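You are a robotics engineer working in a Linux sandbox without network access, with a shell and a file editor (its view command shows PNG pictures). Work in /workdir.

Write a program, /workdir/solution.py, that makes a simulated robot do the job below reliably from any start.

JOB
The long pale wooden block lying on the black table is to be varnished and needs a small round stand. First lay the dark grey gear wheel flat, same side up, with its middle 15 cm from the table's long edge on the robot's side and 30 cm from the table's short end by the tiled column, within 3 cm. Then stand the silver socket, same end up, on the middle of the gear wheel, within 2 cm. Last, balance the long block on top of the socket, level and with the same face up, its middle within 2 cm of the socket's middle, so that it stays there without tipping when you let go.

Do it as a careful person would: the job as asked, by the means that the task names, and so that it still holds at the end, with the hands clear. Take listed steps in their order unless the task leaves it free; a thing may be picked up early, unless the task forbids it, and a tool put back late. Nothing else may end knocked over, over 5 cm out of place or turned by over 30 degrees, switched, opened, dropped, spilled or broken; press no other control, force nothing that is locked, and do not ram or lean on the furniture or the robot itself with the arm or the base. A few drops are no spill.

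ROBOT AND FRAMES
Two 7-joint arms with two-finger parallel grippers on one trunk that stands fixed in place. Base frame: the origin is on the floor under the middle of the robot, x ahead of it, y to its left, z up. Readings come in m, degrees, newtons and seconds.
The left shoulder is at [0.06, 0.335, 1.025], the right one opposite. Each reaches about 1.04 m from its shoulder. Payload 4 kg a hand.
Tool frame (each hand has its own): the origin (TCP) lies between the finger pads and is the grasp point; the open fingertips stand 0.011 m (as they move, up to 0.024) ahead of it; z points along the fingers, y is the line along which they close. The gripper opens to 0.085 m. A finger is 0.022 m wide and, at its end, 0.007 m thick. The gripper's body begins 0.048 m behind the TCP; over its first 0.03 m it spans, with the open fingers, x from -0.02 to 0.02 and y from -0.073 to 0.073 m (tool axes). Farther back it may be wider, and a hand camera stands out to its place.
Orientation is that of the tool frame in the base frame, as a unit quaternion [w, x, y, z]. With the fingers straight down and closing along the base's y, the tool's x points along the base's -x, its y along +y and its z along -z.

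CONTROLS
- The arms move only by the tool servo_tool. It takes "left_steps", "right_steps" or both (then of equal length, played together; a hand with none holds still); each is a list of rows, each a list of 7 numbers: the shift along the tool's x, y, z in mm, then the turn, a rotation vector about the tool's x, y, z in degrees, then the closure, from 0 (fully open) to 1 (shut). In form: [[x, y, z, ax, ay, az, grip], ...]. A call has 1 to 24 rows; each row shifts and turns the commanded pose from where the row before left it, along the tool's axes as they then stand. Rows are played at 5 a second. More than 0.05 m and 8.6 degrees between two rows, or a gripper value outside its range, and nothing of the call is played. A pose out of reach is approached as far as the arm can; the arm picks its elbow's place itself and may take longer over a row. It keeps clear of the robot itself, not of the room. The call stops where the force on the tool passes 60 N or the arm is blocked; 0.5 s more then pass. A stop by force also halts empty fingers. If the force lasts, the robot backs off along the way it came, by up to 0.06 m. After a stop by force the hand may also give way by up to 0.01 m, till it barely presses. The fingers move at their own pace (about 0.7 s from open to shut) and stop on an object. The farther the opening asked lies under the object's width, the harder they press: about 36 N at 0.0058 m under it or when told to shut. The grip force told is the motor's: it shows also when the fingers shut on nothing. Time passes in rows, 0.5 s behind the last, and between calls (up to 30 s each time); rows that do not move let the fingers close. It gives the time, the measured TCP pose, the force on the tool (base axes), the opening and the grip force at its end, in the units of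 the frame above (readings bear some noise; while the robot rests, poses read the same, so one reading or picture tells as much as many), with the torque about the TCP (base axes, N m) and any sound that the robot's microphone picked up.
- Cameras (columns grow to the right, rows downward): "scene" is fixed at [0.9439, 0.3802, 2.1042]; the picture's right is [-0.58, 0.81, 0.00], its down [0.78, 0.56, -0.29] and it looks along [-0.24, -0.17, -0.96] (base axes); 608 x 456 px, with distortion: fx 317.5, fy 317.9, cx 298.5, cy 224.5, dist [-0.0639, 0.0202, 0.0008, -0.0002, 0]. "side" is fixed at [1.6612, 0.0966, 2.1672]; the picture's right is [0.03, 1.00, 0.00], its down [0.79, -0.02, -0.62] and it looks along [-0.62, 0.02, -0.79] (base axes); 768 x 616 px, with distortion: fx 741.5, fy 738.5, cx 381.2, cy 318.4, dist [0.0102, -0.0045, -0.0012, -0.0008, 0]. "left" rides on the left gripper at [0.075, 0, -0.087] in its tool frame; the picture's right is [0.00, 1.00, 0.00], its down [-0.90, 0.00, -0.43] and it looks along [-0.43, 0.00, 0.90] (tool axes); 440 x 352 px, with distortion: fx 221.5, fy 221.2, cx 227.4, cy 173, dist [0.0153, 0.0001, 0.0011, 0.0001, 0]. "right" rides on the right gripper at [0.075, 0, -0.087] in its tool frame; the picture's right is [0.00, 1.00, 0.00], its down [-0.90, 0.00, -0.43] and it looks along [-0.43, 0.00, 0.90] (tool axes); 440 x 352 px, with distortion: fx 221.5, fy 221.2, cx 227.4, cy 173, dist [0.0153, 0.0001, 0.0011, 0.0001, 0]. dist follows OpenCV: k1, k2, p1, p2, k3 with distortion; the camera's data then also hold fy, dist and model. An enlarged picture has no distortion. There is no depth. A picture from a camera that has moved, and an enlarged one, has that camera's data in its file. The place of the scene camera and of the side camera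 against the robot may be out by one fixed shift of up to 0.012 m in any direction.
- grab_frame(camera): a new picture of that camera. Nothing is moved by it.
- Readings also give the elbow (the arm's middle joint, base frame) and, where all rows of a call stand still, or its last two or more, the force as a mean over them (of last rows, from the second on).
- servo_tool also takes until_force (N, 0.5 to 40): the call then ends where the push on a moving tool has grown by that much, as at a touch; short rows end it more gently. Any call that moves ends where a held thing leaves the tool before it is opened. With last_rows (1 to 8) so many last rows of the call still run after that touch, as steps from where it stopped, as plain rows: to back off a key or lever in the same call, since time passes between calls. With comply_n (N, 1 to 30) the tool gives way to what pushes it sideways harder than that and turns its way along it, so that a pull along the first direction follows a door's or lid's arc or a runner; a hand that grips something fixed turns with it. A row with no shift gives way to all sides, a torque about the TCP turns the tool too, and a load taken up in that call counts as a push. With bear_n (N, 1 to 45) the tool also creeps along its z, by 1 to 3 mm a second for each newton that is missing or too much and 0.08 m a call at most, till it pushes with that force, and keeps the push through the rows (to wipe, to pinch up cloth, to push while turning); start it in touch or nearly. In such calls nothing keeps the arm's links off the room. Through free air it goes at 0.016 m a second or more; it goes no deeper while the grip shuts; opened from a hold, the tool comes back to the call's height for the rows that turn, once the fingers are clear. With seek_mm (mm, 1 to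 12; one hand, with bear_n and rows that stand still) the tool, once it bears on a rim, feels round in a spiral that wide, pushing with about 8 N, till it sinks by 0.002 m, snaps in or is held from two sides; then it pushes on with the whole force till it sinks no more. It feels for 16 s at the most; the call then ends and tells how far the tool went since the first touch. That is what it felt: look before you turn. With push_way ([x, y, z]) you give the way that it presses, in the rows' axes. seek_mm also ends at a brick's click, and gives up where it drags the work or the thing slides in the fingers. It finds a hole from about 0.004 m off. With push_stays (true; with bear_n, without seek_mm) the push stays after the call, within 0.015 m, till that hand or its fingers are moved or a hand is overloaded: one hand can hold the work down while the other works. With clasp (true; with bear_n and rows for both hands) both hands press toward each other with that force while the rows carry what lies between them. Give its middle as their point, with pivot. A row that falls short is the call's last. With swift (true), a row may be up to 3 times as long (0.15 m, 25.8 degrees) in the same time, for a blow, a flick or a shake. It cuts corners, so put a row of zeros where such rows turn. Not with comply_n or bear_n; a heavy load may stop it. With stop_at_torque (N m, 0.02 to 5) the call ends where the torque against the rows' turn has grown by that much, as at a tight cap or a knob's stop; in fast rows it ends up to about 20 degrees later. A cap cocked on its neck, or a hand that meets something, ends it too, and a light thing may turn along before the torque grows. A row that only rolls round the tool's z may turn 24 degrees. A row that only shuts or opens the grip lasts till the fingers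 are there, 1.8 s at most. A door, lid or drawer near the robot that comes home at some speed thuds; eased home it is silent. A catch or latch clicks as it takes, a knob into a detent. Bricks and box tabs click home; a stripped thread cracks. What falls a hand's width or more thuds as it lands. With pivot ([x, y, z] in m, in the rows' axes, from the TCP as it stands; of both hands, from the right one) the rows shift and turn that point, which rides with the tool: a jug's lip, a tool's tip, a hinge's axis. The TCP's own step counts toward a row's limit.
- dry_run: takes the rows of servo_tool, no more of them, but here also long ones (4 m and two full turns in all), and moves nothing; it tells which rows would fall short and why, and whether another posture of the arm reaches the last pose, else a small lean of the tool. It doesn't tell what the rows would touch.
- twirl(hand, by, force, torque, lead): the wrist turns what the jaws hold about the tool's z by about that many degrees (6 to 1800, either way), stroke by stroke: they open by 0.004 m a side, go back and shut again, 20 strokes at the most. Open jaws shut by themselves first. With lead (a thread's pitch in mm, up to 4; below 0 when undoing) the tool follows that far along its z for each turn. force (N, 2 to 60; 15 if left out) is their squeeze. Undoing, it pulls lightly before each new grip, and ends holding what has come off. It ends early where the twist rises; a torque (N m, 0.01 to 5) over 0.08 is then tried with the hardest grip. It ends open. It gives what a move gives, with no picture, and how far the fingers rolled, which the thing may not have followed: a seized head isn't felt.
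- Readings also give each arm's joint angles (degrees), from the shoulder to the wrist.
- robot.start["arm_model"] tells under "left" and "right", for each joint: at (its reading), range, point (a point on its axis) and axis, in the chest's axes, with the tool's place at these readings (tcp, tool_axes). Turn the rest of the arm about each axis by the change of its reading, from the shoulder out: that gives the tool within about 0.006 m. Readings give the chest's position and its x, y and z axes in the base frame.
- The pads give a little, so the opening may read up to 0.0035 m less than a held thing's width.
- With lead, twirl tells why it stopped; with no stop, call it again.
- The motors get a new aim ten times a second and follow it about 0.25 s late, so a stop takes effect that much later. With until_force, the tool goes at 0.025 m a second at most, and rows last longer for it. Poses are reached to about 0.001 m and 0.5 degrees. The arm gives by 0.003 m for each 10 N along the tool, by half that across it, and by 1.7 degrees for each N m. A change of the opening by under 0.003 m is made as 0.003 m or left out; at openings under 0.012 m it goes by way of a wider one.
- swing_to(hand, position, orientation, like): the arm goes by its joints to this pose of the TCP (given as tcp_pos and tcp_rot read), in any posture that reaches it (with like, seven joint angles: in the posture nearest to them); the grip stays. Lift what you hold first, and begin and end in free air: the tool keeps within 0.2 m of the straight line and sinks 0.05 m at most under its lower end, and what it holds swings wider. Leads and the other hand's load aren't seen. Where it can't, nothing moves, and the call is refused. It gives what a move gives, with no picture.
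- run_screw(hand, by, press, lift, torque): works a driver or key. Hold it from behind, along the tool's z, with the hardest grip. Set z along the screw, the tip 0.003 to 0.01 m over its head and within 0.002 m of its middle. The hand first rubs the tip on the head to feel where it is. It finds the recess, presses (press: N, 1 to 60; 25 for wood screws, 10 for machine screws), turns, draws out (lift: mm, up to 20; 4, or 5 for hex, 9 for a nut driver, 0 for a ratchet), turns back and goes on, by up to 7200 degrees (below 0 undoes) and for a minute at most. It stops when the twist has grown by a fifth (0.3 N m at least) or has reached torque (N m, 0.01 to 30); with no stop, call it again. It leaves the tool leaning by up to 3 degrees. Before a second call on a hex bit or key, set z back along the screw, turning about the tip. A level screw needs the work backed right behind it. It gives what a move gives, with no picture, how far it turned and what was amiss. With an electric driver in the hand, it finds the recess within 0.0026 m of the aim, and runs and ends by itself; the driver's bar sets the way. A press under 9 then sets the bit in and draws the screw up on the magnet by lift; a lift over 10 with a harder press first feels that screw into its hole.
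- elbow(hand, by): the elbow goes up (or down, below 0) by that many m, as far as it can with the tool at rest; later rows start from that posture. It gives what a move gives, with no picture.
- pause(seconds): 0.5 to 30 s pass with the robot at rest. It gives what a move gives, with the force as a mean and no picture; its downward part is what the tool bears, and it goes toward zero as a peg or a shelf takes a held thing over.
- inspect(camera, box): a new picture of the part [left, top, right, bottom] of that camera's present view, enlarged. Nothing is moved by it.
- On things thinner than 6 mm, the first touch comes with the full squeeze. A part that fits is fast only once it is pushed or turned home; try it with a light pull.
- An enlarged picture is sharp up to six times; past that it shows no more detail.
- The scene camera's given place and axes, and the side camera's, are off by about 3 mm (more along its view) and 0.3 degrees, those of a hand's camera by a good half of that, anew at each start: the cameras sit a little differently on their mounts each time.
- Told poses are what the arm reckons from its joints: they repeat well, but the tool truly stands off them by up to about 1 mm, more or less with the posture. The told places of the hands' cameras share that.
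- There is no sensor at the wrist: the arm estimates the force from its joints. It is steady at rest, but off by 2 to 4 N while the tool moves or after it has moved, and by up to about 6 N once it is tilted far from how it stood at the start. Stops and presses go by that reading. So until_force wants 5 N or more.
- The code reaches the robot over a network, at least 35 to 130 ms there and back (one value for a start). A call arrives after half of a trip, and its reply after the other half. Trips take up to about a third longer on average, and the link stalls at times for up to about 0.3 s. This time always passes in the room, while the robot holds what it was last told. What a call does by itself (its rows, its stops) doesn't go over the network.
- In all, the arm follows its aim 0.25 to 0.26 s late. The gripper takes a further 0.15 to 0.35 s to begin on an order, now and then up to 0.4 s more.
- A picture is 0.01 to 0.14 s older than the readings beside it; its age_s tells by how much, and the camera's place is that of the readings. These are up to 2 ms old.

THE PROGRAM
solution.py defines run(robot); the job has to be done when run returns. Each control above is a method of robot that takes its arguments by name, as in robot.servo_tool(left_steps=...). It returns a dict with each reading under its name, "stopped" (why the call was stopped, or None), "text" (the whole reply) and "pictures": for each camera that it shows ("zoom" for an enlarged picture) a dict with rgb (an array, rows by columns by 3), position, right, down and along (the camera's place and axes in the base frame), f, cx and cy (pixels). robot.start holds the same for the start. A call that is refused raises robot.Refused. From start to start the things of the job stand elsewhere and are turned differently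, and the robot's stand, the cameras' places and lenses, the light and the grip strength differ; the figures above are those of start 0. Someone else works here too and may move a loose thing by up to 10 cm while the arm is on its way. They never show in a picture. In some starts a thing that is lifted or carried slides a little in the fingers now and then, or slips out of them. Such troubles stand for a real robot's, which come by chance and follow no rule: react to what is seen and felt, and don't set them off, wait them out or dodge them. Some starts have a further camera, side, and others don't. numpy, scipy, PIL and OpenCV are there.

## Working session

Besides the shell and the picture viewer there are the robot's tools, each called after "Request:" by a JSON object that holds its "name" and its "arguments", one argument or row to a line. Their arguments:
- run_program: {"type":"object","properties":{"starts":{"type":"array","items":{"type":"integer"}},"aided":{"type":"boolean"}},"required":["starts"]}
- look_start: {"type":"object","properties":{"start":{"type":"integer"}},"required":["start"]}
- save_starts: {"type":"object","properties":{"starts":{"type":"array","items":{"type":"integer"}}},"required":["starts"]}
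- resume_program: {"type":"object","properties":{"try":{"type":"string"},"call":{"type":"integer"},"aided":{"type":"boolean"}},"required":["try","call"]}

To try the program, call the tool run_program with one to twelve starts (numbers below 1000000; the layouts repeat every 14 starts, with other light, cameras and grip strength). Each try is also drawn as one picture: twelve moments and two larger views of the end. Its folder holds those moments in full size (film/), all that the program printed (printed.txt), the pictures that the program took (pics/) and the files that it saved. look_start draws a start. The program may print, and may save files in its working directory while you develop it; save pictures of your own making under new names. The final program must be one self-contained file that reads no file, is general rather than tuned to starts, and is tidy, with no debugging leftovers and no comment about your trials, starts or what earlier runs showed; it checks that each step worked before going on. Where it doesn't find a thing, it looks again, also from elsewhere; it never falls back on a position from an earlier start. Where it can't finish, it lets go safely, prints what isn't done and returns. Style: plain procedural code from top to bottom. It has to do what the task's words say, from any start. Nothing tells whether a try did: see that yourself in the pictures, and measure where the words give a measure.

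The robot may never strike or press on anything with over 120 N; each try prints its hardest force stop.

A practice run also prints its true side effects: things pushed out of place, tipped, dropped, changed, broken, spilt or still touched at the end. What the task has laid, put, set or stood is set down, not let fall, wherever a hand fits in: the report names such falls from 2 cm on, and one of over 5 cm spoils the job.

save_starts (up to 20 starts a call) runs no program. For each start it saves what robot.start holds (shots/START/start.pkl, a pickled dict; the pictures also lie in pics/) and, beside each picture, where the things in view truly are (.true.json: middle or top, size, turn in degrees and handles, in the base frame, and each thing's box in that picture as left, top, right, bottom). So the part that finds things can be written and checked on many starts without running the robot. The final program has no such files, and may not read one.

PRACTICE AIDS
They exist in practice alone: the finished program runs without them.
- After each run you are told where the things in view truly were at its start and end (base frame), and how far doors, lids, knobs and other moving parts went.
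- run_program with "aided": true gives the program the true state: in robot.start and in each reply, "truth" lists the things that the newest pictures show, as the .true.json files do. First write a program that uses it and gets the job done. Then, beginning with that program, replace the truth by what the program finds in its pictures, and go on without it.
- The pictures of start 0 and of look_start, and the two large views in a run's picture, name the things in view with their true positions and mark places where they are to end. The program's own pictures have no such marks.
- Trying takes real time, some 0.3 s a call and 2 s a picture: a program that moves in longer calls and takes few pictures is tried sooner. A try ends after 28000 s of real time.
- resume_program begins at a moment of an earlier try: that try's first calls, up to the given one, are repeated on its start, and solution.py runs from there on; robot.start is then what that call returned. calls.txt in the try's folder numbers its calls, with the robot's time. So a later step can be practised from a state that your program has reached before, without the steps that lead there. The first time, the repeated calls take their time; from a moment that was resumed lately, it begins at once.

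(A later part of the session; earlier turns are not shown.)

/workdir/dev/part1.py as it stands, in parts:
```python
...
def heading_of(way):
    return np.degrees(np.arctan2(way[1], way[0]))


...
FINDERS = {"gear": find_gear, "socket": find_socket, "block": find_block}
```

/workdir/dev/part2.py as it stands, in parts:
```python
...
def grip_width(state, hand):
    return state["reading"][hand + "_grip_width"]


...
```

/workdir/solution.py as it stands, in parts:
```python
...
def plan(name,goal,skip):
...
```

```bash
cd /workdir && sed -n 1,400p dev/part2.py
```

```text
# ---------------------------------------------------------------- the arms and what is in their way

SHOULDER = {"left": np.array([0.06, 0.335, 1.025]), "right": np.array([0.06, -0.335, 1.025])}
UPPER_ARM, FOREARM, WRIST_TO_TOOL, REACH = 0.4208, 0.3143, 0.3095, 0.722
CAMERA_PLACE, CAMERA_LOOK = np.array([0.075, 0.0, -0.087]), np.array([-0.43, 0.0, 0.90])
FULLY_OPEN = 0.085
OPENING = {"gear": 0.085, "socket": 0.068, "block": 0.085}
TIPS_OVER_FOOT = {"gear": 0.004, "socket": 0.005, "block": 0.016}
MASS = {"gear": 0.6, "socket": 0.2, "block": 0.45}
LOAD_LIMIT = 3.42
CARRY_GAP = 0.02
TRAVEL_Z = TABLE_Z + 0.18


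def axes(pose):
    (ch, ct), (sh, st) = np.cos(np.radians(pose[3:])), np.sin(np.radians(pose[3:]))
    return np.array([[ct * ch, sh, st * ch], [ct * sh, -ch, st * sh], [st, 0, -ct]])


def shifted(pose, shift):
    return np.r_[pose[:3] + shift, pose[3:]]


def backed_off(pose, distance):
    return shifted(pose, -distance * axes(pose)[:, 2])


def fingertip(width):
    """How far the fingertips stand ahead of the tool point at an opening."""
    return 0.057 * np.sqrt(1 - ((width / 2 - 0.005) / 0.057) ** 2) - 0.032


def wrist_of(pose):
    return backed_off(pose, WRIST_TO_TOOL)[:3]


def stretch(hand, pose):
    return np.linalg.norm(wrist_of(pose) - SHOULDER[hand])


def within_reach(hand, pose):
    """The pose, drawn toward the shoulder if it lies too far out."""
    while stretch(hand, pose) > REACH - 0.01:
        inward = (SHOULDER[hand] - wrist_of(pose)) * [1, 1, 0]
        pose = shifted(pose, 0.005 * inward / np.linalg.norm(inward))
    return pose


def elbows_of(hand, pose):
    """The elbow at its highest, and swung to either side as the arm may choose."""
    length = stretch(hand, pose)
    out = (wrist_of(pose) - SHOULDER[hand]) / length
    up = (Z - out[2] * out) / np.sqrt(1 - out[2] ** 2)
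    side = np.array([out[1], -out[0], 0]) / np.sqrt(1 - out[2] ** 2)
    along = min((UPPER_ARM ** 2 - FOREARM ** 2 + length ** 2) / (2 * length), UPPER_ARM)
    swing = np.array([[0.0], [-0.7], [0.7]])
    return SHOULDER[hand] + along * out + np.sqrt(UPPER_ARM ** 2 - along ** 2) * (np.cos(swing) * up + np.sin(swing) * side)


def shoulder_load(hand, pose, name):
    """The moment of the arm and a held thing about the shoulder, in kg m."""
    levers = [apart(point, SHOULDER[hand]) for point in (elbows_of(hand, pose)[0], wrist_of(pose), pose)]
    return np.dot([1.85, 2.1, 1.02 + MASS[name]], levers)


def arm_balls(hand, pose, width):
    """Middles and radii of balls that stand for the fingers, the hand, its camera and the arm."""
    tip, half = fingertip(width), width / 2
    balls = [(0, 0, -0.07, 0.022), (0, 0, -0.11, 0.042), (0, 0, -0.16, 0.045), (0, 0, -0.21, 0.045),
             (0, 0, -0.26, 0.048), (0.075, 0, -0.1, 0.035)]
    for side in (-1, 1):
        balls += [(0, side * (half + 0.012), -0.055, 0.021), (0, side * 0.05, -0.075, 0.023), (0.06, side * 0.025, -0.165, 0.03)]
        for x in (-0.007, 0.007):
            balls += [(x, side * (half + 0.004), tip - 0.004, 0.0045), (x, side * (half + 0.006), tip - 0.02, 0.006),
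                      (x, side * (half + 0.012), tip - 0.04, 0.011)]
    balls, elbows = np.array(balls), elbows_of(hand, pose)
    links = [elbows + share * (end - elbows) for end in (SHOULDER[hand], wrist_of(pose)) for share in (0, 0.25, 0.5, 0.75)]
    links = np.vstack(links + [wrist_of(pose)])
    return np.vstack([pose[:3] + balls[:, :3] @ axes(pose).T, links]), np.r_[balls[:, 3], np.full(len(links), 0.06)]


def half_height(thing):
    if thing["name"] == "block":
        return np.abs(thing["rot"][2]) @ SIZE["block"] / 2
    return SIZE[thing["name"]][2] / 2


def underside(thing):
    """Points that span what a thing stands on."""
    size = SIZE[thing["name"]]
    if thing["name"] == "block":
        grid = np.array([[x, y, -0.5] for x in np.linspace(-0.5, 0.5, 13) for y in (-0.5, 0, 0.5)])
        return thing["pos"] + (grid * size) @ thing["rot"].T
    return thing["pos"] + np.vstack([circle(size[0] / 2, -size[2] / 2, 12)[:, :3], -size[2] / 2 * Z])


def obstacle(pos, top, margin, rounding=0.0, half=(0, 0), heading=0.0):
    """An upright prism over a rounded rectangle."""
    return dict(pos=pos, top=top, margin=margin, rounding=rounding, half=np.array(half), rot=turn(heading)[:2, :2])


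def obstacle_of(thing):
    size, top = SIZE[thing["name"]], thing["pos"][2] + half_height(thing)
    if thing["name"] in ("block", "sander"):
        return obstacle(thing["pos"], top, 0.003, half=size[:2] / 2, heading=heading_of(thing["rot"][:, 0]))
    return obstacle(thing["pos"], top, 0.002, rounding=size[0] / 2 if is_standing(thing) else 0.024)


def level_gap(points, prism):
    beyond = np.abs((points[..., :2] - prism["pos"][:2]) @ prism["rot"]) - prism["half"]
    return np.linalg.norm(np.maximum(beyond, 0), axis=-1) - prism["rounding"]


def rest_pose(state, hand):
    """Where a hand waits: short of the table, clear of the column and out of the other's way."""
    y = 0.40 if hand == "left" else max(-0.335, min(state["table"]["corner"][1] + 0.08, -0.1))
    return np.array([0.06 + np.sqrt(0.34 ** 2 - (y - SHOULDER[hand][1]) ** 2), y, TABLE_Z + 0.26, 0, 0])


def obstacles(state, hand, without=()):
    """The things on the table, the column beyond its end and the other hand at rest."""
    table = state["table"]
    other = rest_pose(state, "left" if hand == "right" else "right")
    return [obstacle_of(thing) for name, thing in state["things"].items() if name not in without] + [
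        obstacle(on_table(table, 0.26, -0.34), 3.0, 0.02, half=(0.26, 0.25), heading=heading_of(table["rot"][:, 0])),
        obstacle(other[:3] + 0.02 * X, 3.0, 0.0, rounding=0.09)]


def strain(hand, pose, width, prisms):
    """How awkward and cramped a pose is; infinite if it is out of reach or touches something."""
    length = stretch(hand, pose)
    roll = pose[3] - heading_of(wrist_of(pose) - SHOULDER[hand])
    if not 0.33 < length < REACH or abs(roll) > 140:
        return np.inf
    bend = np.degrees(np.arccos((wrist_of(pose) - elbows_of(hand, pose)[0]) @ axes(pose)[:, 2] / FOREARM * 0.999))
    points, radii = arm_balls(hand, pose, width)
    if bend > 108 or (points[:, 2] - radii)[radii > 0.02].min() < TABLE_Z + 0.006:
        return np.inf
    cost = (max(length - 0.66, 0) / 0.03) ** 2 + (roll / 90) ** 2 + (roll * np.sin(np.radians(pose[4])) / 30) ** 2
    cost += max(30 - bend, 0) / 10
    for prism in prisms:
        gaps = np.hypot(np.maximum(level_gap(points, prism), 0), np.maximum(points[:, 2] - prism["top"], 0)) - radii
        if gaps.min() < prism["margin"]:
            return np.inf
        cost += 4 * max(1 - (gaps.min() - prism["margin"]) / 0.035, 0) ** 2
    return cost


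# ---------------------------------------------------------------- planning

def goal_of(state, name):
    """Where the middle of a thing's foot is to be."""
    below = state["things"][SUPPORT[name]]["pos"] if name in SUPPORT else on_table(state["table"], *GEAR_SPOT)
    return np.r_[below[:2], TABLE_Z + FOOT_IN_STACK[name]]


def is_done(state, name):
    """Whether a thing and all under it have been measured from near by and found in place."""
    thing = state["things"].get(name)
    if thing is None or not thing.get("measured") or (name in SUPPORT and not is_done(state, SUPPORT[name])):
        return False
    foot, goal = thing["pos"] - half_height(thing) * Z, goal_of(state, name)
    return is_upright(thing) and apart(foot, goal) < TOLERANCE[name] and abs(foot[2] - goal[2]) < 0.012


def held_thing(plan, pose):
    return dict(name=plan["name"], pos=pose[:3] + axes(pose) @ plan["offset"], rot=axes(pose) @ plan["rot"])


def placing_pose(plan, spot, heading, tilt):
    """The pose in which the held thing's foot comes down on a spot."""
    thing = held_thing(plan, np.array([0, 0, 0, heading, tilt]))
    return np.r_[spot + half_height(thing) * Z - thing["pos"], heading, tilt]


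def grasps_of(thing):
    """Ways to take a thing, each with its pose, its opening, how the thing then sits in the hand and a cost."""
    name, width = thing["name"], SIZE[thing["name"]][1]
    if name == "block":
        axis = heading_of(thing["rot"][:, 0])
        ways = [(axis + k, skew) for k in (-180, 0, 180) for skew in (-14, -7, 0, 7, 14)]
    elif is_standing(thing):
        ways = [(heading, 0) for heading in range(-120, 121, 10)]
    else:
        axis = heading_of(thing["rot"][:, 2])
        ways = [(axis + k, skew) for k in range(-270, 271, 90) for skew in (-24, -12, 0, 12, 24)]
    fits = [(OPENING[name], 0.0, 0.0)] + ([] if name == "gear" else [(width + 0.012, 0.013, 6.0)])
    for tilt in range(-20, 41 if name == "block" else 71, 5):
        cos, sin = np.cos(np.radians(tilt)), np.sin(np.radians(tilt))
        rise = fingertip(width) * cos + 0.011 * abs(sin) + TIPS_OVER_FOOT[name] - SIZE[name][2] / 2
        for heading, skew in ways:
            for opening, higher, cost in fits:
                ahead = turn(heading + skew) @ X * (fingertip(width) - 0.015) * sin
                pose = np.r_[thing["pos"] - ahead + (rise + higher) * Z, heading + skew, tilt]
                yield dict(name=name, grasp=pose, opening=opening, offset=(thing["pos"] - pose[:3]) @ axes(pose),
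                           rot=axes(pose).T @ turn(skew) @ thing["rot"],
                           cost=cost + (skew / 6) ** 2 + (tilt / (25 if tilt > 0 else 12)) ** 2)


def placing_tilts(plan):
    """Tilts at which the held thing may be set down, the best first, with what each costs."""
    tilt, up = plan["grasp"][4], plan["rot"][:, 2]
    upright = round(np.degrees(np.arctan2(up[0], -up[2])))
    lean = (upright - tilt + 180) % 360 - 180
    if abs(up[1]) < 0.5 and abs(lean) < 45:
        return [(tilt + lean, 0.0)]
    if abs(up[1]) < 0.5:
        return [(tilt + 90 * way, 0.0) for way in (1, -1) if abs(lean) > 135 or way * lean > 0] + [(tilt, 40.0)]
    return [(tilt, 40.0)]


def best_place(state, plan, spots, tilt, prisms):
    """The easiest pose for setting the held thing down on one of the spots, and its cost."""
    best_cost, best = np.inf, None
    for rank, spot in enumerate(spots):
        around = [prism for prism in prisms if prism["top"] > spot[2] + 0.004]
        for heading in range(-120, 121, 10):
            pose = placing_pose(plan, spot, heading, tilt)
            cost = 0.3 * rank + ((heading - plan["grasp"][3]) / 90) ** 2
            if cost < best_cost:
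                cost += strain(plan["hand"], pose, plan["opening"], around)
            if cost < best_cost:
                cost += 0.3 * strain(plan["hand"], backed_off(pose, 0.05), plan["opening"], around)
                foot = underside(held_thing(plan, pose))
                free = all(level_gap(foot, prism).min() > 0.008 for prism in around)
                if free and cost < best_cost and inside_table(state["table"], foot).min() > 0.01:
                    best_cost, best = cost, pose
    return best_cost, best


def spare_spots(state, name):
    """A few free spots within easy reach, away from the stack."""
    stack = on_table(state["table"], *GEAR_SPOT)
    prisms = [obstacle_of(thing) for other, thing in state["things"].items() if other != name]
    room = SIZE[name][1] / 2 + 0.05
    spots = [on_table(state["table"], x, y) for x in np.arange(0.08, 0.4, 0.05) for y in np.arange(0.1, 0.8, 0.05)]
    spots = [spot for spot in spots if apart(spot, stack) > room + 0.06 and all(level_gap(spot, p) > room for p in prisms)]
    spots.sort(key=lambda spot: apart(spot, [0.6, 0.0]) + 0.3 * apart(spot, state["things"][name]["pos"]))
    return spots[:16:2]


def keep_free(state):
    return obstacle(on_table(state["table"], *GEAR_SPOT), TABLE_Z + 0.005, 0.0, rounding=0.08)


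def plan_move(state, name, to_goal, without=()):
    """The easiest way to take a thing and bring it to its goal or else to a spare spot, or None."""
    thing = state["things"][name]
    spots = [goal_of(state, name)] if to_goal else spare_spots(state, name)
    foot = thing["pos"][2] - half_height(thing)
    prisms = {hand: obstacles(state, hand, (name,) + without) for hand in SHOULDER}
    options = {}
    for hand in SHOULDER:
        around = [prism for prism in prisms[hand] if prism["top"] > foot + 0.004]
        for way in grasps_of(thing):
            cost = way["cost"] + strain(hand, way["grasp"], way["opening"], around)
            if cost == np.inf:
                continue
            cost += 0.3 * strain(hand, backed_off(way["grasp"], 0.05), way["opening"], around)
            cost += (max(shoulder_load(hand, way["grasp"], name) - 3.25, 0) / 0.15) ** 2
            if state["working"] is not None:
                cost += 1.5 if hand != state["working"] else min(np.hypot(*(way["grasp"] - state["pose"][hand])[3:]) / 40, 1.0)
            for tilt, extra in placing_tilts(way):
                key = (hand, way["grasp"][4], tilt, way["opening"])
                if -20 <= tilt <= 70 and cost + extra < options.get(key, dict(cost=np.inf))["cost"]:
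                    options[key] = dict(way, hand=hand, tilt=tilt, cost=cost + extra, to_goal=to_goal)
    best = dict(cost=np.inf)
    for plan in sorted(options.values(), key=lambda option: option["cost"]):
        if plan["cost"] < best["cost"]:
            around = prisms[plan["hand"]] + ([] if to_goal else [keep_free(state)])
            cost, place = best_place(state, plan, spots, plan["tilt"], around)
            if plan["cost"] + cost < best["cost"]:
                best = dict(plan, place=place, cost=plan["cost"] + cost)
    return best if best["cost"] < np.inf else None


def lies_on(state, upper, lower):
    things = state["things"]
    return (upper != lower and upper in things and things[upper]["pos"][2] > things[lower]["pos"][2] + 0.02
            and level_gap(underside(things[lower]), obstacle_of(things[upper])).min() <= 0)


def choose_plan(state, name):
    """The next move toward a step: the step itself, or else setting something aside first."""
    for upper in reversed(list(STEPS)):
        if lies_on(state, upper, name):
            return plan_move(state, upper, False)
    if is_standing(state["things"][name]):
        plan = plan_move(state, name, True)
        if plan is not None:
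            return plan
        for other in STEPS:
            if other != name and other in state["things"] and not is_done(state, other):
                if plan_move(state, name, True, (other,)) is not None:
                    return plan_move(state, other, False)
    return plan_move(state, name, False)


def between(start, end, step):
    """Poses after start up to end, at most a step and six degrees apart."""
    count = max(np.linalg.norm(end[:3] - start[:3]) / step, np.hypot(*(end[3:] - start[3:])) / 6, 1)
    return list(np.linspace(start, end, int(np.ceil(count)) + 1)[1:])


def rise_needed(plan, pose, prisms):
    """How far a pose must rise for the hand and the held thing to pass over all that is near."""
    foot = underside(held_thing(plan, pose))
    points, radii = arm_balls(plan["hand"], pose, SIZE[plan["name"]][1])
    rise = -np.inf
    for prism in prisms:
        lows = np.r_[foot[level_gap(foot, prism) < 0.015, 2] - CARRY_GAP,
                     (points[:, 2] - radii)[level_gap(points, prism) - radii < 0.012] - 0.012]
        rise = max(rise, prism["top"] - lows.min(initial=np.inf))
    return rise


def route(state, plan, start, end, load_limit):
    """A way for a held thing that stays low over the table and, where it can, goes round other things.

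    Where the shoulder could not lift the thing, it is drawn along the table.
    """
    hand, name = plan["hand"], plan["name"]
    prisms = obstacles(state, hand, (name,))
    best_cost, best = np.inf, None
    for dx, dy in [(dx, dy) for dx in np.linspace(-0.18, 0.18, 7) for dy in np.linspace(-0.18, 0.18, 7)]:
        via = shifted((start + end) / 2, [dx, dy, 0])
        via[2:] = start[2:] + (end[2:] - start[2:]) * apart(start, via) / (apart(start, via) + apart(via, end) + 1e-9)
        poses = np.array([start] + between(start, via, 0.02) + between(via, end, 0.02))
        things = [held_thing(plan, pose) for pose in poses]
        low = poses[:, 2] + [TABLE_Z + CARRY_GAP - thing["pos"][2] + half_height(thing) for thing in things]
        heights = np.maximum(low, poses[:, 2] + [rise_needed(plan, pose, prisms) for pose in poses])
        heavy = np.array([shoulder_load(hand, pose, name) > load_limit for pose in poses])
        lengths = np.array([stretch(hand, pose) for pose in poses])
        at_edge = inside_table(state["table"], np.array([thing["pos"] for thing in things])) < 0.05
        costs = (1 + (40 + 1000 * heavy) * (heights - low) + 3 * (heights > low) + 6 * at_edge + 5 * heavy
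                 + 100 * ((lengths > REACH + 0.004) | (lengths < 0.3)))
        if costs.sum() < best_cost:
            heights = np.minimum(heights, low + 0.12)
            heights[[0, -1]] = np.maximum(heights[[0, -1]], [start[2], end[2]])
            steps = np.abs(np.arange(len(poses))[:, None] - np.arange(len(poses)))
            poses[:, 2] = np.where(heavy, low - CARRY_GAP + 0.003, (heights - 0.02 * np.maximum(steps - 1, 0)).max(1))
            best_cost, best = costs.sum(), poses
    return best


def viewpoint(plan, pose):
    """Where the hand's camera has the whole of a thing in view before it is taken or after it is let go."""
    if plan["name"] == "block":
        return within_reach(plan["hand"], shifted(backed_off(pose, 0.18), 0.02 * axes(pose)[:, 0]))
    return within_reach(plan["hand"], backed_off(pose, 0.10))


def lookout(state, point):
    """A hand and a pose for looking down on a point of the table, or None."""
    best_cost, best = np.inf, None
    for hand in SHOULDER:
        prisms = obstacles(state, hand)
        for heading in range(-60, 61, 20):
            for tilt in range(0, 51, 10):
                rot = axes(np.array([0, 0, 0, heading, tilt]))
                pose = np.r_[point - rot @ (CAMERA_PLACE + 0.34 * CAMERA_LOOK), heading, tilt]
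                cost = strain(hand, pose, FULLY_OPEN, prisms) + (heading / 40) ** 2 + ((tilt - 15) / 25) ** 2
                if cost < best_cost:
                    best_cost, best = cost, (hand, pose)
    return best


# ---------------------------------------------------------------- moving

def tool_frame(state, hand):
    w, x, y, z = state["reading"][hand + "_tcp_rot"]
    return np.array(state["reading"][hand + "_tcp_pos"]), Rotation.from_quat([x, y, z, w]).as_matrix()


def grip_width(state, hand):
    return state["reading"][hand + "_grip_width"]


def note_pose(state, hand, about_heading):
    place, rot = tool_frame(state, hand)
    heading = about_heading + (heading_of(rot[:, 1]) + 90 - about_heading + 180) % 360 - 180
    state["pose"][hand] = np.r_[place, heading, np.degrees(np.arctan2(rot[2, 0], -rot[2, 2]))]


def follow(robot, state, hand, poses, step=0.03, **guard):
    """Takes the tool through the poses; returns why it stopped short, or None."""
    path = [state["pose"][hand]]
    for pose in poses:
        path += between(path[-1], pose, step)
    for first in range(1, len(path), 24):
        part, rows = path[first:first + 24], []
        place, rot = tool_frame(state, hand)
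        for pose in part:
            spin = Rotation.from_matrix(rot.T @ axes(pose)).as_rotvec(degrees=True)
            spin *= 8.4 / max(np.linalg.norm(spin), 8.4)
            rows.append(np.r_[1000 * (pose[:3] - place) @ rot, spin, 1 - state["opening"][hand] / FULLY_OPEN].tolist())
            place, rot = pose[:3], rot @ Rotation.from_rotvec(spin, degrees=True).as_matrix()
        state["reading"] = robot.servo_tool(**{hand + "_steps": rows}, **guard)
```

```bash
cd /workdir && sed -n 400,900p dev/part2.py
```

```text
        state["reading"] = robot.servo_tool(**{hand + "_steps": rows}, **guard)
        note_pose(state, hand, part[len(part) // 2][3])
        if state["reading"]["stopped"]:
            return state["reading"]["stopped"]
    return "out of reach" if np.linalg.norm(state["pose"][hand][:3] - path[-1][:3]) > 0.01 else None


def set_opening(robot, state, hand, opening):
    state["opening"][hand] = opening
    state["reading"] = robot.servo_tool(**{hand + "_steps": [[0, 0, 0, 0, 0, 0, 1 - opening / FULLY_OPEN]]})
    note_pose(state, hand, state["pose"][hand][3])


def overhead(hand, pose):
    return within_reach(hand, shifted(pose, max(TRAVEL_Z - pose[2], 0) * Z))


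def park(robot, state):
    """Brings the working hand back to its rest."""
    hand, state["working"] = state["working"], None
    if hand is not None:
        follow(robot, state, hand, [overhead(hand, state["pose"][hand])])
        state["opening"][hand] = FULLY_OPEN
        follow(robot, state, hand, [rest_pose(state, hand)], 0.04)


def travel(robot, state, hand, pose, opening):
    """Takes an empty hand to a pose, over the top of the things unless it is near already."""
    if state["working"] != hand:
        park(robot, state)
    state["working"], state["opening"][hand] = hand, opening
    here = state["pose"][hand]
    way = [] if is_near(here, pose) else [overhead(hand, here), overhead(hand, pose)]
    return follow(robot, state, hand, way + [pose], 0.035)


def is_near(pose, other):
    return np.linalg.norm(pose[:3] - other[:3]) < 0.04 and np.hypot(*(pose[3:] - other[3:])) < 16


# ---------------------------------------------------------------- looking

def tidy_picture(state, camera, pic):
    """The picture with arrays for its axes, and its camera's place corrected as far as that is known."""
    pic = dict(pic, **{key: np.array(pic[key], float) for key in ("position", "right", "down", "along")})
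    return dict(pic, position=pic["position"] + state["camera_shift"].get(camera, 0.0))


def picture(robot, state, camera):
    pic = robot.grab_frame(camera=camera)["pictures"][camera]
    if camera in SHOULDER and grip_width(state, camera) > FULLY_OPEN - 0.002:
        state["camera_shift"][camera] = 0.0
        state["camera_shift"][camera] = finger_offset(tidy_picture(state, camera, pic), *tool_frame(state, camera))
    elif camera in SHOULDER:
        state["camera_shift"][camera] = 0.0
    return dict(tidy_picture(state, camera, pic), camera=camera)


def enlarge(robot, state, pic, point, span):
    """A sharper picture of a span round a point; the picture itself if that would not fit into it."""
    height, width = pic["rgb"].shape[:2]
    half = np.array([width / height, 1]) * span / 2 / pixel_size(pic, point)
    middle = project(pic, point)
    if half[1] > height / 2 - 2 or not in_picture(pic, middle):
        return pic
    middle = np.clip(middle, half, [width, height] - half)
    reply = robot.inspect(camera=pic["camera"], box=np.r_[middle - half, middle + half].astype(int).tolist())
    return tidy_picture(state, pic["camera"], reply["pictures"]["zoom"])


def find_table(robot, state):
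    """Measures the table's corner with a hand's camera, and sets the fixed cameras right by it."""
    seen = {}
    for camera in state["fixed_cameras"]:
        pic = picture(robot, state, camera)
        table = fit_table(pic, state["table"], 0.003, 1.0, np.arange(-1.5, 1.6, 0.25))
        if table is not None:
            seen[camera] = table
    state["table"] = next(iter(seen.values()), state["table"])
    for x, y in ((0.02, 0.14), (0.08, 0.20), (0.0, 0.08)):
        view = lookout(state, on_table(state["table"], x, y))
        if view is None:
            continue
        travel(robot, state, *view, FULLY_OPEN)
        table = fit_table(picture(robot, state, view[0]), state["table"], 0.0015, 0.3, [0.0])
        if table is not None:
            state["table"] = table
            for camera, rough in seen.items():
                state["camera_shift"][camera] = table["corner"] - rough["corner"]
            return True
    return bool(seen)


def look_for(robot, state, name, point, reach):
    """Looks for a thing about a point with the working hand's camera, and notes it if it is there."""
    pic = picture(robot, state, state["working"])
    thing = None if name == "block" else FINDERS[name](enlarge(robot, state, pic, point, 0.13), state, point, 0.03)
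    thing = thing or FINDERS[name](pic, state, point, reach)
    if thing is not None:
        state["things"][name] = dict(thing, measured=True)
    return thing is not None


def look_again(robot, state, name):
    """Measures a thing from where the working hand is; forgets its place if it is not there."""
    point = state["things"][name]["pos"]
    if look_for(robot, state, name, point, 0.14):
        return True
    if not state["things"].pop(name).get("measured"):
        state["mistaken"].append((name, point))
    return False


def search_points(state, earlier):
    """Points spread over the table, beginning where a thing was last."""
    points = [on_table(state["table"], x, y) for y in (0.42, 0.14, 0.70, 1.0) for x in (0.14, 0.39)]
    if earlier is None:
        return points
    return [earlier["pos"]] + sorted(points, key=lambda point: apart(point, earlier["pos"]))


def search_from_afar(robot, state, pic, name, earlier):
    """Looks for a thing in a fixed camera: first where it was, then all over the table."""
    if earlier is not None:
        near = pic if name == "block" else enlarge(robot, state, pic, earlier["pos"], 0.3)
        if confirm(near, earlier, 0.015) is not None:
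            return earlier
    if name == "block":
        return find_block(pic, state, on_table(state["table"], TABLE_DEPTH / 2, TABLE_LENGTH / 2), 0.55)
    doubtful = []
    for point in search_points(state, earlier):
        thing = FINDERS[name](enlarge(robot, state, pic, point, 0.42), state, point, 0.17)
        if thing is not None and not any(name == other and apart(spot, thing["pos"]) < 0.02 for other, spot in state["mistaken"]):
            if is_standing(thing):
                return thing
            doubtful.append(thing)
    return max(doubtful, key=lambda thing: thing["outline"] + thing["match"], default=None)


def survey(robot, state):
    """Brings the places of all things up to date with the fixed cameras, the hands being at rest."""
    park(robot, state)
    things, pics = state["things"], {}
    for name in ("block", "gear", "socket"):
        earlier, thing = things.get(name), None
        if earlier and name != "block" and "block" in things and level_gap(earlier["pos"], obstacle_of(things["block"])) < 0.01:
            continue
        for camera in state["fixed_cameras"]:
            if thing is None:
                pics[camera] = pics.get(camera) or picture(robot, state, camera)
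                thing = search_from_afar(robot, state, pics[camera], name, earlier)
        things.pop(name, None)
        if thing is not None:
            things[name] = thing
    middle = on_table(state["table"], TABLE_DEPTH / 2, TABLE_LENGTH / 2) + SIZE["sander"][2] / 2 * Z
    sander = warm_patch(pics["scene"], state["table"], "sander", middle, 0.55, things.get("block"))
    if sander["match"] > 0.7:
        things["sander"] = sander


def search_with_hands(robot, state, name, points):
    for point in points:
        view = lookout(state, point)
        if view is not None:
            travel(robot, state, *view, FULLY_OPEN)
            if look_for(robot, state, name, point, 0.19):
                return True
    return False


# ---------------------------------------------------------------- taking, carrying and setting down

def is_holding(state, plan):
    return -0.006 < grip_width(state, plan["hand"]) - SIZE[plan["name"]][1] < 0.004


def close_in(robot, state, plan):
    """Brings the fingers round the thing, checking on the way that it stays put, and grips it."""
    hand, name = plan["hand"], plan["name"]
    state["opening"][hand] = plan["opening"]
    thing, grasp = state["things"][name], plan["grasp"]
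    stop = follow(robot, state, hand, [backed_off(grasp, 0.08 if name == "block" else 0.05)], 0.015)
    seen = None if stop else confirm(close_picture(robot, state, hand, thing), thing, 0.01)
    if seen is not None:
        grasp = shifted(grasp, seen["pos"] - thing["pos"])
        stop = follow(robot, state, hand, [grasp], 0.005, until_force=10)
        if stop and np.linalg.norm(state["pose"][hand][:3] - grasp[:3]) < 0.004:
            stop = None
        if not stop and confirm(close_picture(robot, state, hand, seen), seen, 0.012) is not None:
            set_opening(robot, state, hand, 0.0)
            if is_holding(state, plan):
                return True
            set_opening(robot, state, hand, plan["opening"])
    follow(robot, state, hand, [backed_off(state["pose"][hand], 0.04), viewpoint(plan, grasp)], 0.015)
    return False


def close_picture(robot, state, hand, thing):
    pic = picture(robot, state, hand)
    return enlarge(robot, state, pic, thing["pos"], 0.09) if thing["name"] == "socket" else pic


def pick_up(robot, state, step):
    """Takes what has to be moved next for a step; returns the plan for it, or None with the hand empty."""
    just_seen = None
    for _ in range(8):
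        plan = choose_plan(state, step)
        if plan is None:
            unsure = [name for name in STEPS if name in state["things"] and not state["things"][name].get("measured")]
            if not any([search_with_hands(robot, state, name, [state["things"][name]["pos"]]) for name in unsure]):
                return None
        else:
            hand, name, view = plan["hand"], plan["name"], viewpoint(plan, plan["grasp"])
            if just_seen == (hand, name) and is_near(state["pose"][hand], view):
                if close_in(robot, state, plan):
                    return plan
            else:
                travel(robot, state, hand, view, plan["opening"])
            if not look_again(robot, state, name):
                return None
            just_seen = (hand, name)
        if is_done(state, step):
            return None
    return None


def carry(robot, state, plan, end):
    """Takes the held thing to a pose; tells whether it got there, still held."""
    hand = plan["hand"]
    for load_limit in (LOAD_LIMIT, LOAD_LIMIT - 0.15, LOAD_LIMIT - 0.3):
        stop = follow(robot, state, hand, route(state, plan, state["pose"][hand], end, load_limit), 0.021)
        if not stop or "blocked" not in stop:
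            break
    return not stop and is_holding(state, plan)


def measure_hold(pic, state, plan):
    """Notes how far the held thing has slid in the fingers; tells whether it is still held well."""
    pose = state["pose"][plan["hand"]]
    thing, sideways = held_thing(plan, pose), axes(pose)[:, 1]
    fits = []
    for drop in np.arange(0, 0.03, 0.006):
        guess = dict(thing, pos=thing["pos"] - drop * Z)
        if plan["name"] == "block":
            fits.append(fit(pic, guess, [sideways, Z], [sideways, Z], 0.004))
        else:
            fits.append(fit(pic, slide(pic, [guess], 0.01)[0], [X, Y, Z], [], 0.0015))
    seen = max(fits, key=lambda thing: thing["score"] + thing.get("match", 0))
    plan["offset"] = (seen["pos"] - pose[:3]) @ axes(pose) * [1, 0, 1]
    pitch = np.degrees(np.arcsin(seen["rot"][:, 2] @ np.cross(Z, sideways)))
    if abs(pitch) > 2:
        plan["rot"] = axes(pose).T @ turn(pitch, -sideways) @ turn(heading_of(thing["rot"][:, 0]))
    return seen["outline"] > 0.5 and abs(pitch) < 10


def line_up(robot, state, plan):
    """Halts beside the support to measure it and the hold anew; tells whether all is fit for setting down."""
    hand, support, place = plan["hand"], SUPPORT[plan["name"]], plan["place"]
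    aside = 0.10 if plan["name"] == "block" else 0.07
    halts = [shifted(place, turn(place[3]) @ [-0.05, side * aside, CARRY_GAP]) for side in (1, -1)]
    prisms = obstacles(state, hand, (plan["name"],))
    halt = min(halts, key=lambda pose: apart(pose, state["pose"][hand]) + 0.03 * min(strain(hand, pose, 0.06, prisms), 50))
    if not carry(robot, state, plan, within_reach(hand, halt)):
        return False
    if not look_again(robot, state, support) or not is_done(state, support):
        return False
    if not measure_hold(close_picture(robot, state, hand, held_thing(plan, state["pose"][hand])), state, plan):
        return False
    plan["place"] = placing_pose(plan, goal_of(state, plan["name"]), place[3], placing_tilts(plan)[0][0])
    return True


def set_down(robot, state, plan):
    """Carries the thing over its place and lowers it till it bears; tells whether it did so about there."""
    hand, place = plan["hand"], plan["place"]
    if not carry(robot, state, plan, shifted(place, CARRY_GAP * Z)):
        return False
    for _ in range(2):
        stop = follow(robot, state, hand, [shifted(place, -0.008 * Z)], 0.0012, until_force=6)
        early = state["pose"][hand][2] - place[2]
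        if not is_touch(stop) or early < 0.006:
            break
    return is_touch(stop) and early < 0.018 and is_holding(state, plan)


def is_touch(stop):
    return stop is not None and "force" in stop


def let_go(robot, state, hand):
    """Lowers whatever may be left between the fingers till it bears, opens them and rises."""
    set_opening(robot, state, hand, 0.0)
    pose = state["pose"][hand]
    if grip_width(state, hand) > 0.005:
        follow(robot, state, hand, [np.r_[pose[:2], TABLE_Z + 0.01, pose[3:]]], 0.002, until_force=6)
        set_opening(robot, state, hand, min(grip_width(state, hand) + 0.02, FULLY_OPEN))
    follow(robot, state, hand, [within_reach(hand, backed_off(state["pose"][hand], 0.06))], 0.015)
    set_opening(robot, state, hand, FULLY_OPEN)


def deliver(robot, state, plan):
    """Sets the held thing down at its place, or on a spare spot if that will not do, and looks at it there."""
    hand, name = plan["hand"], plan["name"]
    on_stack = plan["to_goal"] and name in SUPPORT
    bears = (not on_stack or line_up(robot, state, plan)) and set_down(robot, state, plan)
    if not bears and is_holding(state, plan) and "left the tool" not in (state["reading"]["stopped"] or ""):
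        prisms = obstacles(state, hand, (name,)) + [keep_free(state)]
        plan["place"] = best_place(state, plan, spare_spots(state, name), plan["place"][4], prisms)[1]
        bears = plan["place"] is not None and set_down(robot, state, plan)
    state["things"][name] = held_thing(plan, state["pose"][hand])
    if bears:
        set_opening(robot, state, hand, plan["opening"])
        follow(robot, state, hand, [backed_off(plan["place"], 0.05), viewpoint(plan, plan["place"])], 0.012)
        look_again(robot, state, name)
    else:
        let_go(robot, state, hand)
        resting = dict(state["things"][name], rot=turn(heading_of(state["things"][name]["rot"][:, 0])))
        state["things"][name] = dict(resting, pos=np.r_[resting["pos"][:2], TABLE_Z + SIZE[name][2] / 2])


# ---------------------------------------------------------------- the job

def get_ready(robot, state):
    """Finds the table roughly and brings both hands to their rests, with their cameras ahead."""
    pic = tidy_picture(state, "scene", robot.start["pictures"]["scene"])
    state["table"] = rough_table(pic)
    for hand in SHOULDER:
        arm = robot.start["arm_model"][hand]
        note_pose(state, hand, 90 * np.sign(arm["at"][6] * arm["axis"][6][2]))
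        rest = rest_pose(state, hand)
        follow(robot, state, hand, [np.r_[rest[:3], state["pose"][hand][3:]], rest], 0.04)


def build_stack(robot, state):
    for _ in range(20):
        survey(robot, state)
        step = next((name for name in STEPS if not is_done(state, name)), None)
        if step is None:
            return
        if step not in state["things"] and not search_with_hands(robot, state, step, search_points(state, None)):
            print("The", step, "cannot be found.")
            return
        plan = None if is_done(state, step) else pick_up(robot, state, step)
        if plan is not None:
            deliver(robot, state, plan)


def run(robot):
    state = dict(reading=robot.start, pose={}, opening={hand: FULLY_OPEN for hand in SHOULDER}, working=None,
                 fixed_cameras=[camera for camera in ("scene", "side") if camera in robot.start["pictures"]],
                 camera_shift={}, table=None, things={}, mistaken=[])
    try:
        get_ready(robot, state)
        if find_table(robot, state):
            build_stack(robot, state)
        else:
            print("The table's corner cannot be found.")
    except robot.Refused as refusal:
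        print("The robot refused a call:", refusal)
        if state["working"] is not None and state["opening"][state["working"]] == 0:
            let_go(robot, state, state["working"])
    park(robot, state)
    for name, words in STEPS.items():
        print("Done:" if is_done(state, name) else "Not done:", words)
```

```bash
cd /workdir && cat > dev/logsuffix.py <<'EOF'


# ---- development logging
import time as _time, traceback as _tb, pickle as _pk
_notes = []
def _fmt(v):
    if isinstance(v, np.ndarray):
        return np.array2string(v, precision=4, suppress_small=True, max_line_width=200).replace("\n", "")
    if isinstance(v, dict):
        if "rgb" in v: return "<pic>"
        if "reading" in v: return "<state>"
        if "corner" in v: return "table(%s yaw %.2f)" % (_fmt(v["corner"]), heading_of(v["rot"][:, 0]))
        if "grasp" in v:
            return "plan(%s %s goal=%s open=%.3f grasp=%s place=%s cost=%.1f off=%s)" % (v.get("hand"), v["name"], v.get("to_goal"), v["opening"], _fmt(v["grasp"]), _fmt(v.get("place")), v["cost"], _fmt(v["offset"]))
        if "pos" in v and "name" in v:
            return "%s(%s hd %.1f up %s %s)" % (v["name"], _fmt(v["pos"]), heading_of(v["rot"][:, 0]), _fmt(np.round(v["rot"][:, 2], 2)), " ".join("%s=%.2f" % (k, v[k]) for k in ("match", "outline", "details", "measured") if k in v))
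        return "{..}"
    if isinstance(v, (list, tuple)):
        return "[" + ", ".join(_fmt(x) for x in v[:4]) + ("...]" if len(v) > 4 else "]")
    if isinstance(v, float): return "%.4f" % v
    if hasattr(v, "servo_tool"): return ""
    return str(v)
_depth = [0]; _st = [None]
def _note(s):
    t = _st[0]["reading"].get("time_s", 0) if _st[0] else 0
    with open("notes.txt", "a") as f: f.write("%6.1f %s%s\n" % (t, "  " * _depth[0], s))
def _wrap(name, enter=False, extra=None):
    f = globals()[name]
    def g(*a, **k):
        for x in a:
            if isinstance(x, dict) and "reading" in x: _st[0] = x
        args = ", ".join(s for s in (_fmt(x) for x in a) if s not in ("", "<state>", "<pic>"))
        if enter: _note("> %s(%s)" % (name, args)); _depth[0] += 1
        t = _time.process_time()
        try: r = f(*a, **k)
        finally:
            if enter: _depth[0] -= 1
        _note("%s %s(%s) = %s %s [%.1fs]" % ("<" if enter else "-", name, "" if enter else args, _fmt(r), extra(a, r) if extra else "", _time.process_time() - t))
        return r
    globals()[name] = g
    for k in FINDERS:
        if FINDERS[k] is f: FINDERS[k] = g
for _n in ("pick_up", "deliver", "close_in", "line_up", "set_down", "let_go", "find_table", "look_again", "search_with_hands"): _wrap(_n, True)
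_wrap("survey", True, lambda a, r: "; ".join(_fmt(t) for t in a[1]["things"].values()))
for _n in ("choose_plan", "confirm", "find_gear", "find_socket", "find_block", "fit_table", "finger_offset", "rough_table"): _wrap(_n)
_wrap("measure_hold", True, lambda a, r: _fmt(a[2]))
_wrap("follow", False, lambda a, r: "at %s w=%.4f F=%s" % (_fmt(a[1]["pose"][a[2]]), grip_width(a[1], a[2]), a[1]["reading"][a[2] + "_wrist_force"]))
_wrap("set_opening", False, lambda a, r: "w=%.4f" % grip_width(a[1], a[2]))
_fit = fit
def fit(*a, **k):
    r = _fit(*a, **k)
    import sys
    if sys._getframe(1).f_code.co_name in ("measure_hold", "confirm"): _note("  fit " + _fmt(r))
    return r
_settle = settle
def settle(*a, **k):
    r = _settle(*a, **k)
    import sys
    if sys._getframe(1).f_code.co_name in ("confirm",): _note("  settle " + _fmt(r))
    return r
_run = run
class _Robot:
    def __init__(self, robot): self._r = robot; self.start = robot.start; self.Refused = robot.Refused; self.n = 0; self.k = 0
    def __getattr__(self, name):
        f = getattr(self._r, name)
        def g(**k):
            self.n += 1
            r = f(**k)
            if name in ("grab_frame", "inspect"): _note("  (call %d %s %s)" % (self.n, name, k))
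            if r.get("stopped") or "thud" in r.get("text", ""): _note("  (call %d stopped: %s | %s)" % (self.n, r.get("stopped"), r["text"][:200].replace("\n", " ")))
            return r
        return g
def run(robot):
    open("notes.txt", "w").close(); _depth[0] = 0; _st[0] = None
    try: _run(_Robot(robot))
    except Exception:
        _note(_tb.format_exc()); raise
EOF
cat > dev/build.sh <<'EOF'
#!/bin/bash
cd /workdir
cat dev/part1.py dev/part2.py > dev/core.py
if [ "$1" = clean ]; then cp dev/core.py solution.py; else cat dev/core.py dev/logsuffix.py $@ > solution.py; fi
python3 -c "import ast;ast.parse(open('solution.py').read())"
EOF
chmod +x dev/build.sh; dev/build.sh; python3 -c "
import solution"; ls runs; ls runs/004_start0; cat dev/common.py
```

```text
002_start1
003_start4
004_start0
004_start1
004_start10
004_start11
004_start12
004_start2
004_start3
004_start5
004_start6
004_start7
004_start8
004_start9
calls.txt
film
film.png
log.json
notes.txt
pics
printed.txt
solution.py
import pickle,cv2,numpy as np,json
def load(i):
    s=pickle.load(open(f'/workdir/shots/{i}/start.pkl','rb'))
    t={}
    for c in s['pictures']:
        for th in json.load(open(f'/workdir/shots/{i}/pics/000_{c}.true.json'))['things']:
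            t[th['name']]=th
    return s,t
def project(p,P):
    P=np.asarray(P,float); d=P-np.asarray(p['position'])
    z=d@np.asarray(p['along']); x=d@np.asarray(p['right'])/z; y=d@np.asarray(p['down'])/z
    if p.get('dist') is not None:
        k1,k2,p1,p2,k3=p['dist']; r2=x*x+y*y; g=1+r2*(k1+r2*(k2+r2*k3))
        x,y=x*g+2*p1*x*y+p2*(r2+2*x*x), y*g+p1*(r2+2*y*y)+2*p2*x*y
    return np.stack([p['f']*x+p['cx'],p.get('fy',p['f'])*y+p['cy']],-1)
def ortho(p,x0,x1,y0,y1,z,res):
    xs=np.arange(x0,x1,res); ys=np.arange(y0,y1,res)
    X,Y=np.meshgrid(xs,ys,indexing='ij')
    uv=project(p,np.stack([X,Y,X*0+z],-1)).astype(np.float32)
    return cv2.remap(p['rgb'],uv[...,0],uv[...,1],cv2.INTER_CUBIC)
def loadpic(f):
    p=json.load(open(f[:-4]+'.json'))
    p={k:(np.array(v) if isinstance(v,list) else v) for k,v in p.items()}
    p['rgb']=cv2.imread(f)[:,:,::-1].copy()
    return p
def tile(ims,cols,name):
    h=max(i.shape[0] for i in ims); w=max(i.shape[1] for i in ims)
    ims=[np.pad(i if i.ndim==3 else cv2.cvtColor(i,cv2.COLOR_GRAY2BGR),((0,h-i.shape[0]),(0,w-i.shape[1]),(0,0))) for i in ims]
    while len(ims)%cols: ims.append(ims[0]*0)
    cv2.imwrite(name,np.vstack([np.hstack(ims[k:k+cols]) for k in range(0,len(ims),cols)]))
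import glob
NAMES={'gear wheel':'gear','socket':'socket','wooden block':'block','sanding block':'sander'}
def runpics(R):
    fs=sorted(f for f in glob.glob(R+'/pics/*.png') if '/000_' not in f); L=json.load(open(R+'/log.json'))
    for f,e in zip(fs,L):
        e['file']=f; e['T']={NAMES.get(t['name'],'table'):t for t in e['truth']}
    return L
RUNS=[f'/workdir/runs/004_start{i}' for i in (0,1,2,3,5,6,7,8,9,10,11,12)]
```

Request:
{"name": "run_program", "arguments": {
  "starts": [84]
}}

```text
start 84: the program ran to its end; ended at 123 s after 87 calls; force stops 0; side effects: none; picture: runs/008_start84/film.png
truly, at the start (base frame, m): gear wheel middle [0.594, -0.307, 0.811], turned -53.0 degrees; far black table top top [0.797, 0.165, 0.8], turned 0.0 degrees; socket middle [0.789, 0.084, 0.819], turned 107.0 degrees; wooden block middle [0.582, 0.233, 0.825], turned 88.0 degrees
truly, at the end (base frame, m): gear wheel middle [0.688, -0.127, 0.811], turned -37.0 degrees; far black table top top [0.797, 0.165, 0.8], turned 0.0 degrees; socket middle [0.688, -0.125, 0.845], turned 97.0 degrees; wooden block middle [0.687, -0.128, 0.889], turned 30.0 degrees
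Done: the gear wheel laid at its place
Done: the socket stood on the gear wheel
Done: the long block balanced on the socket
```

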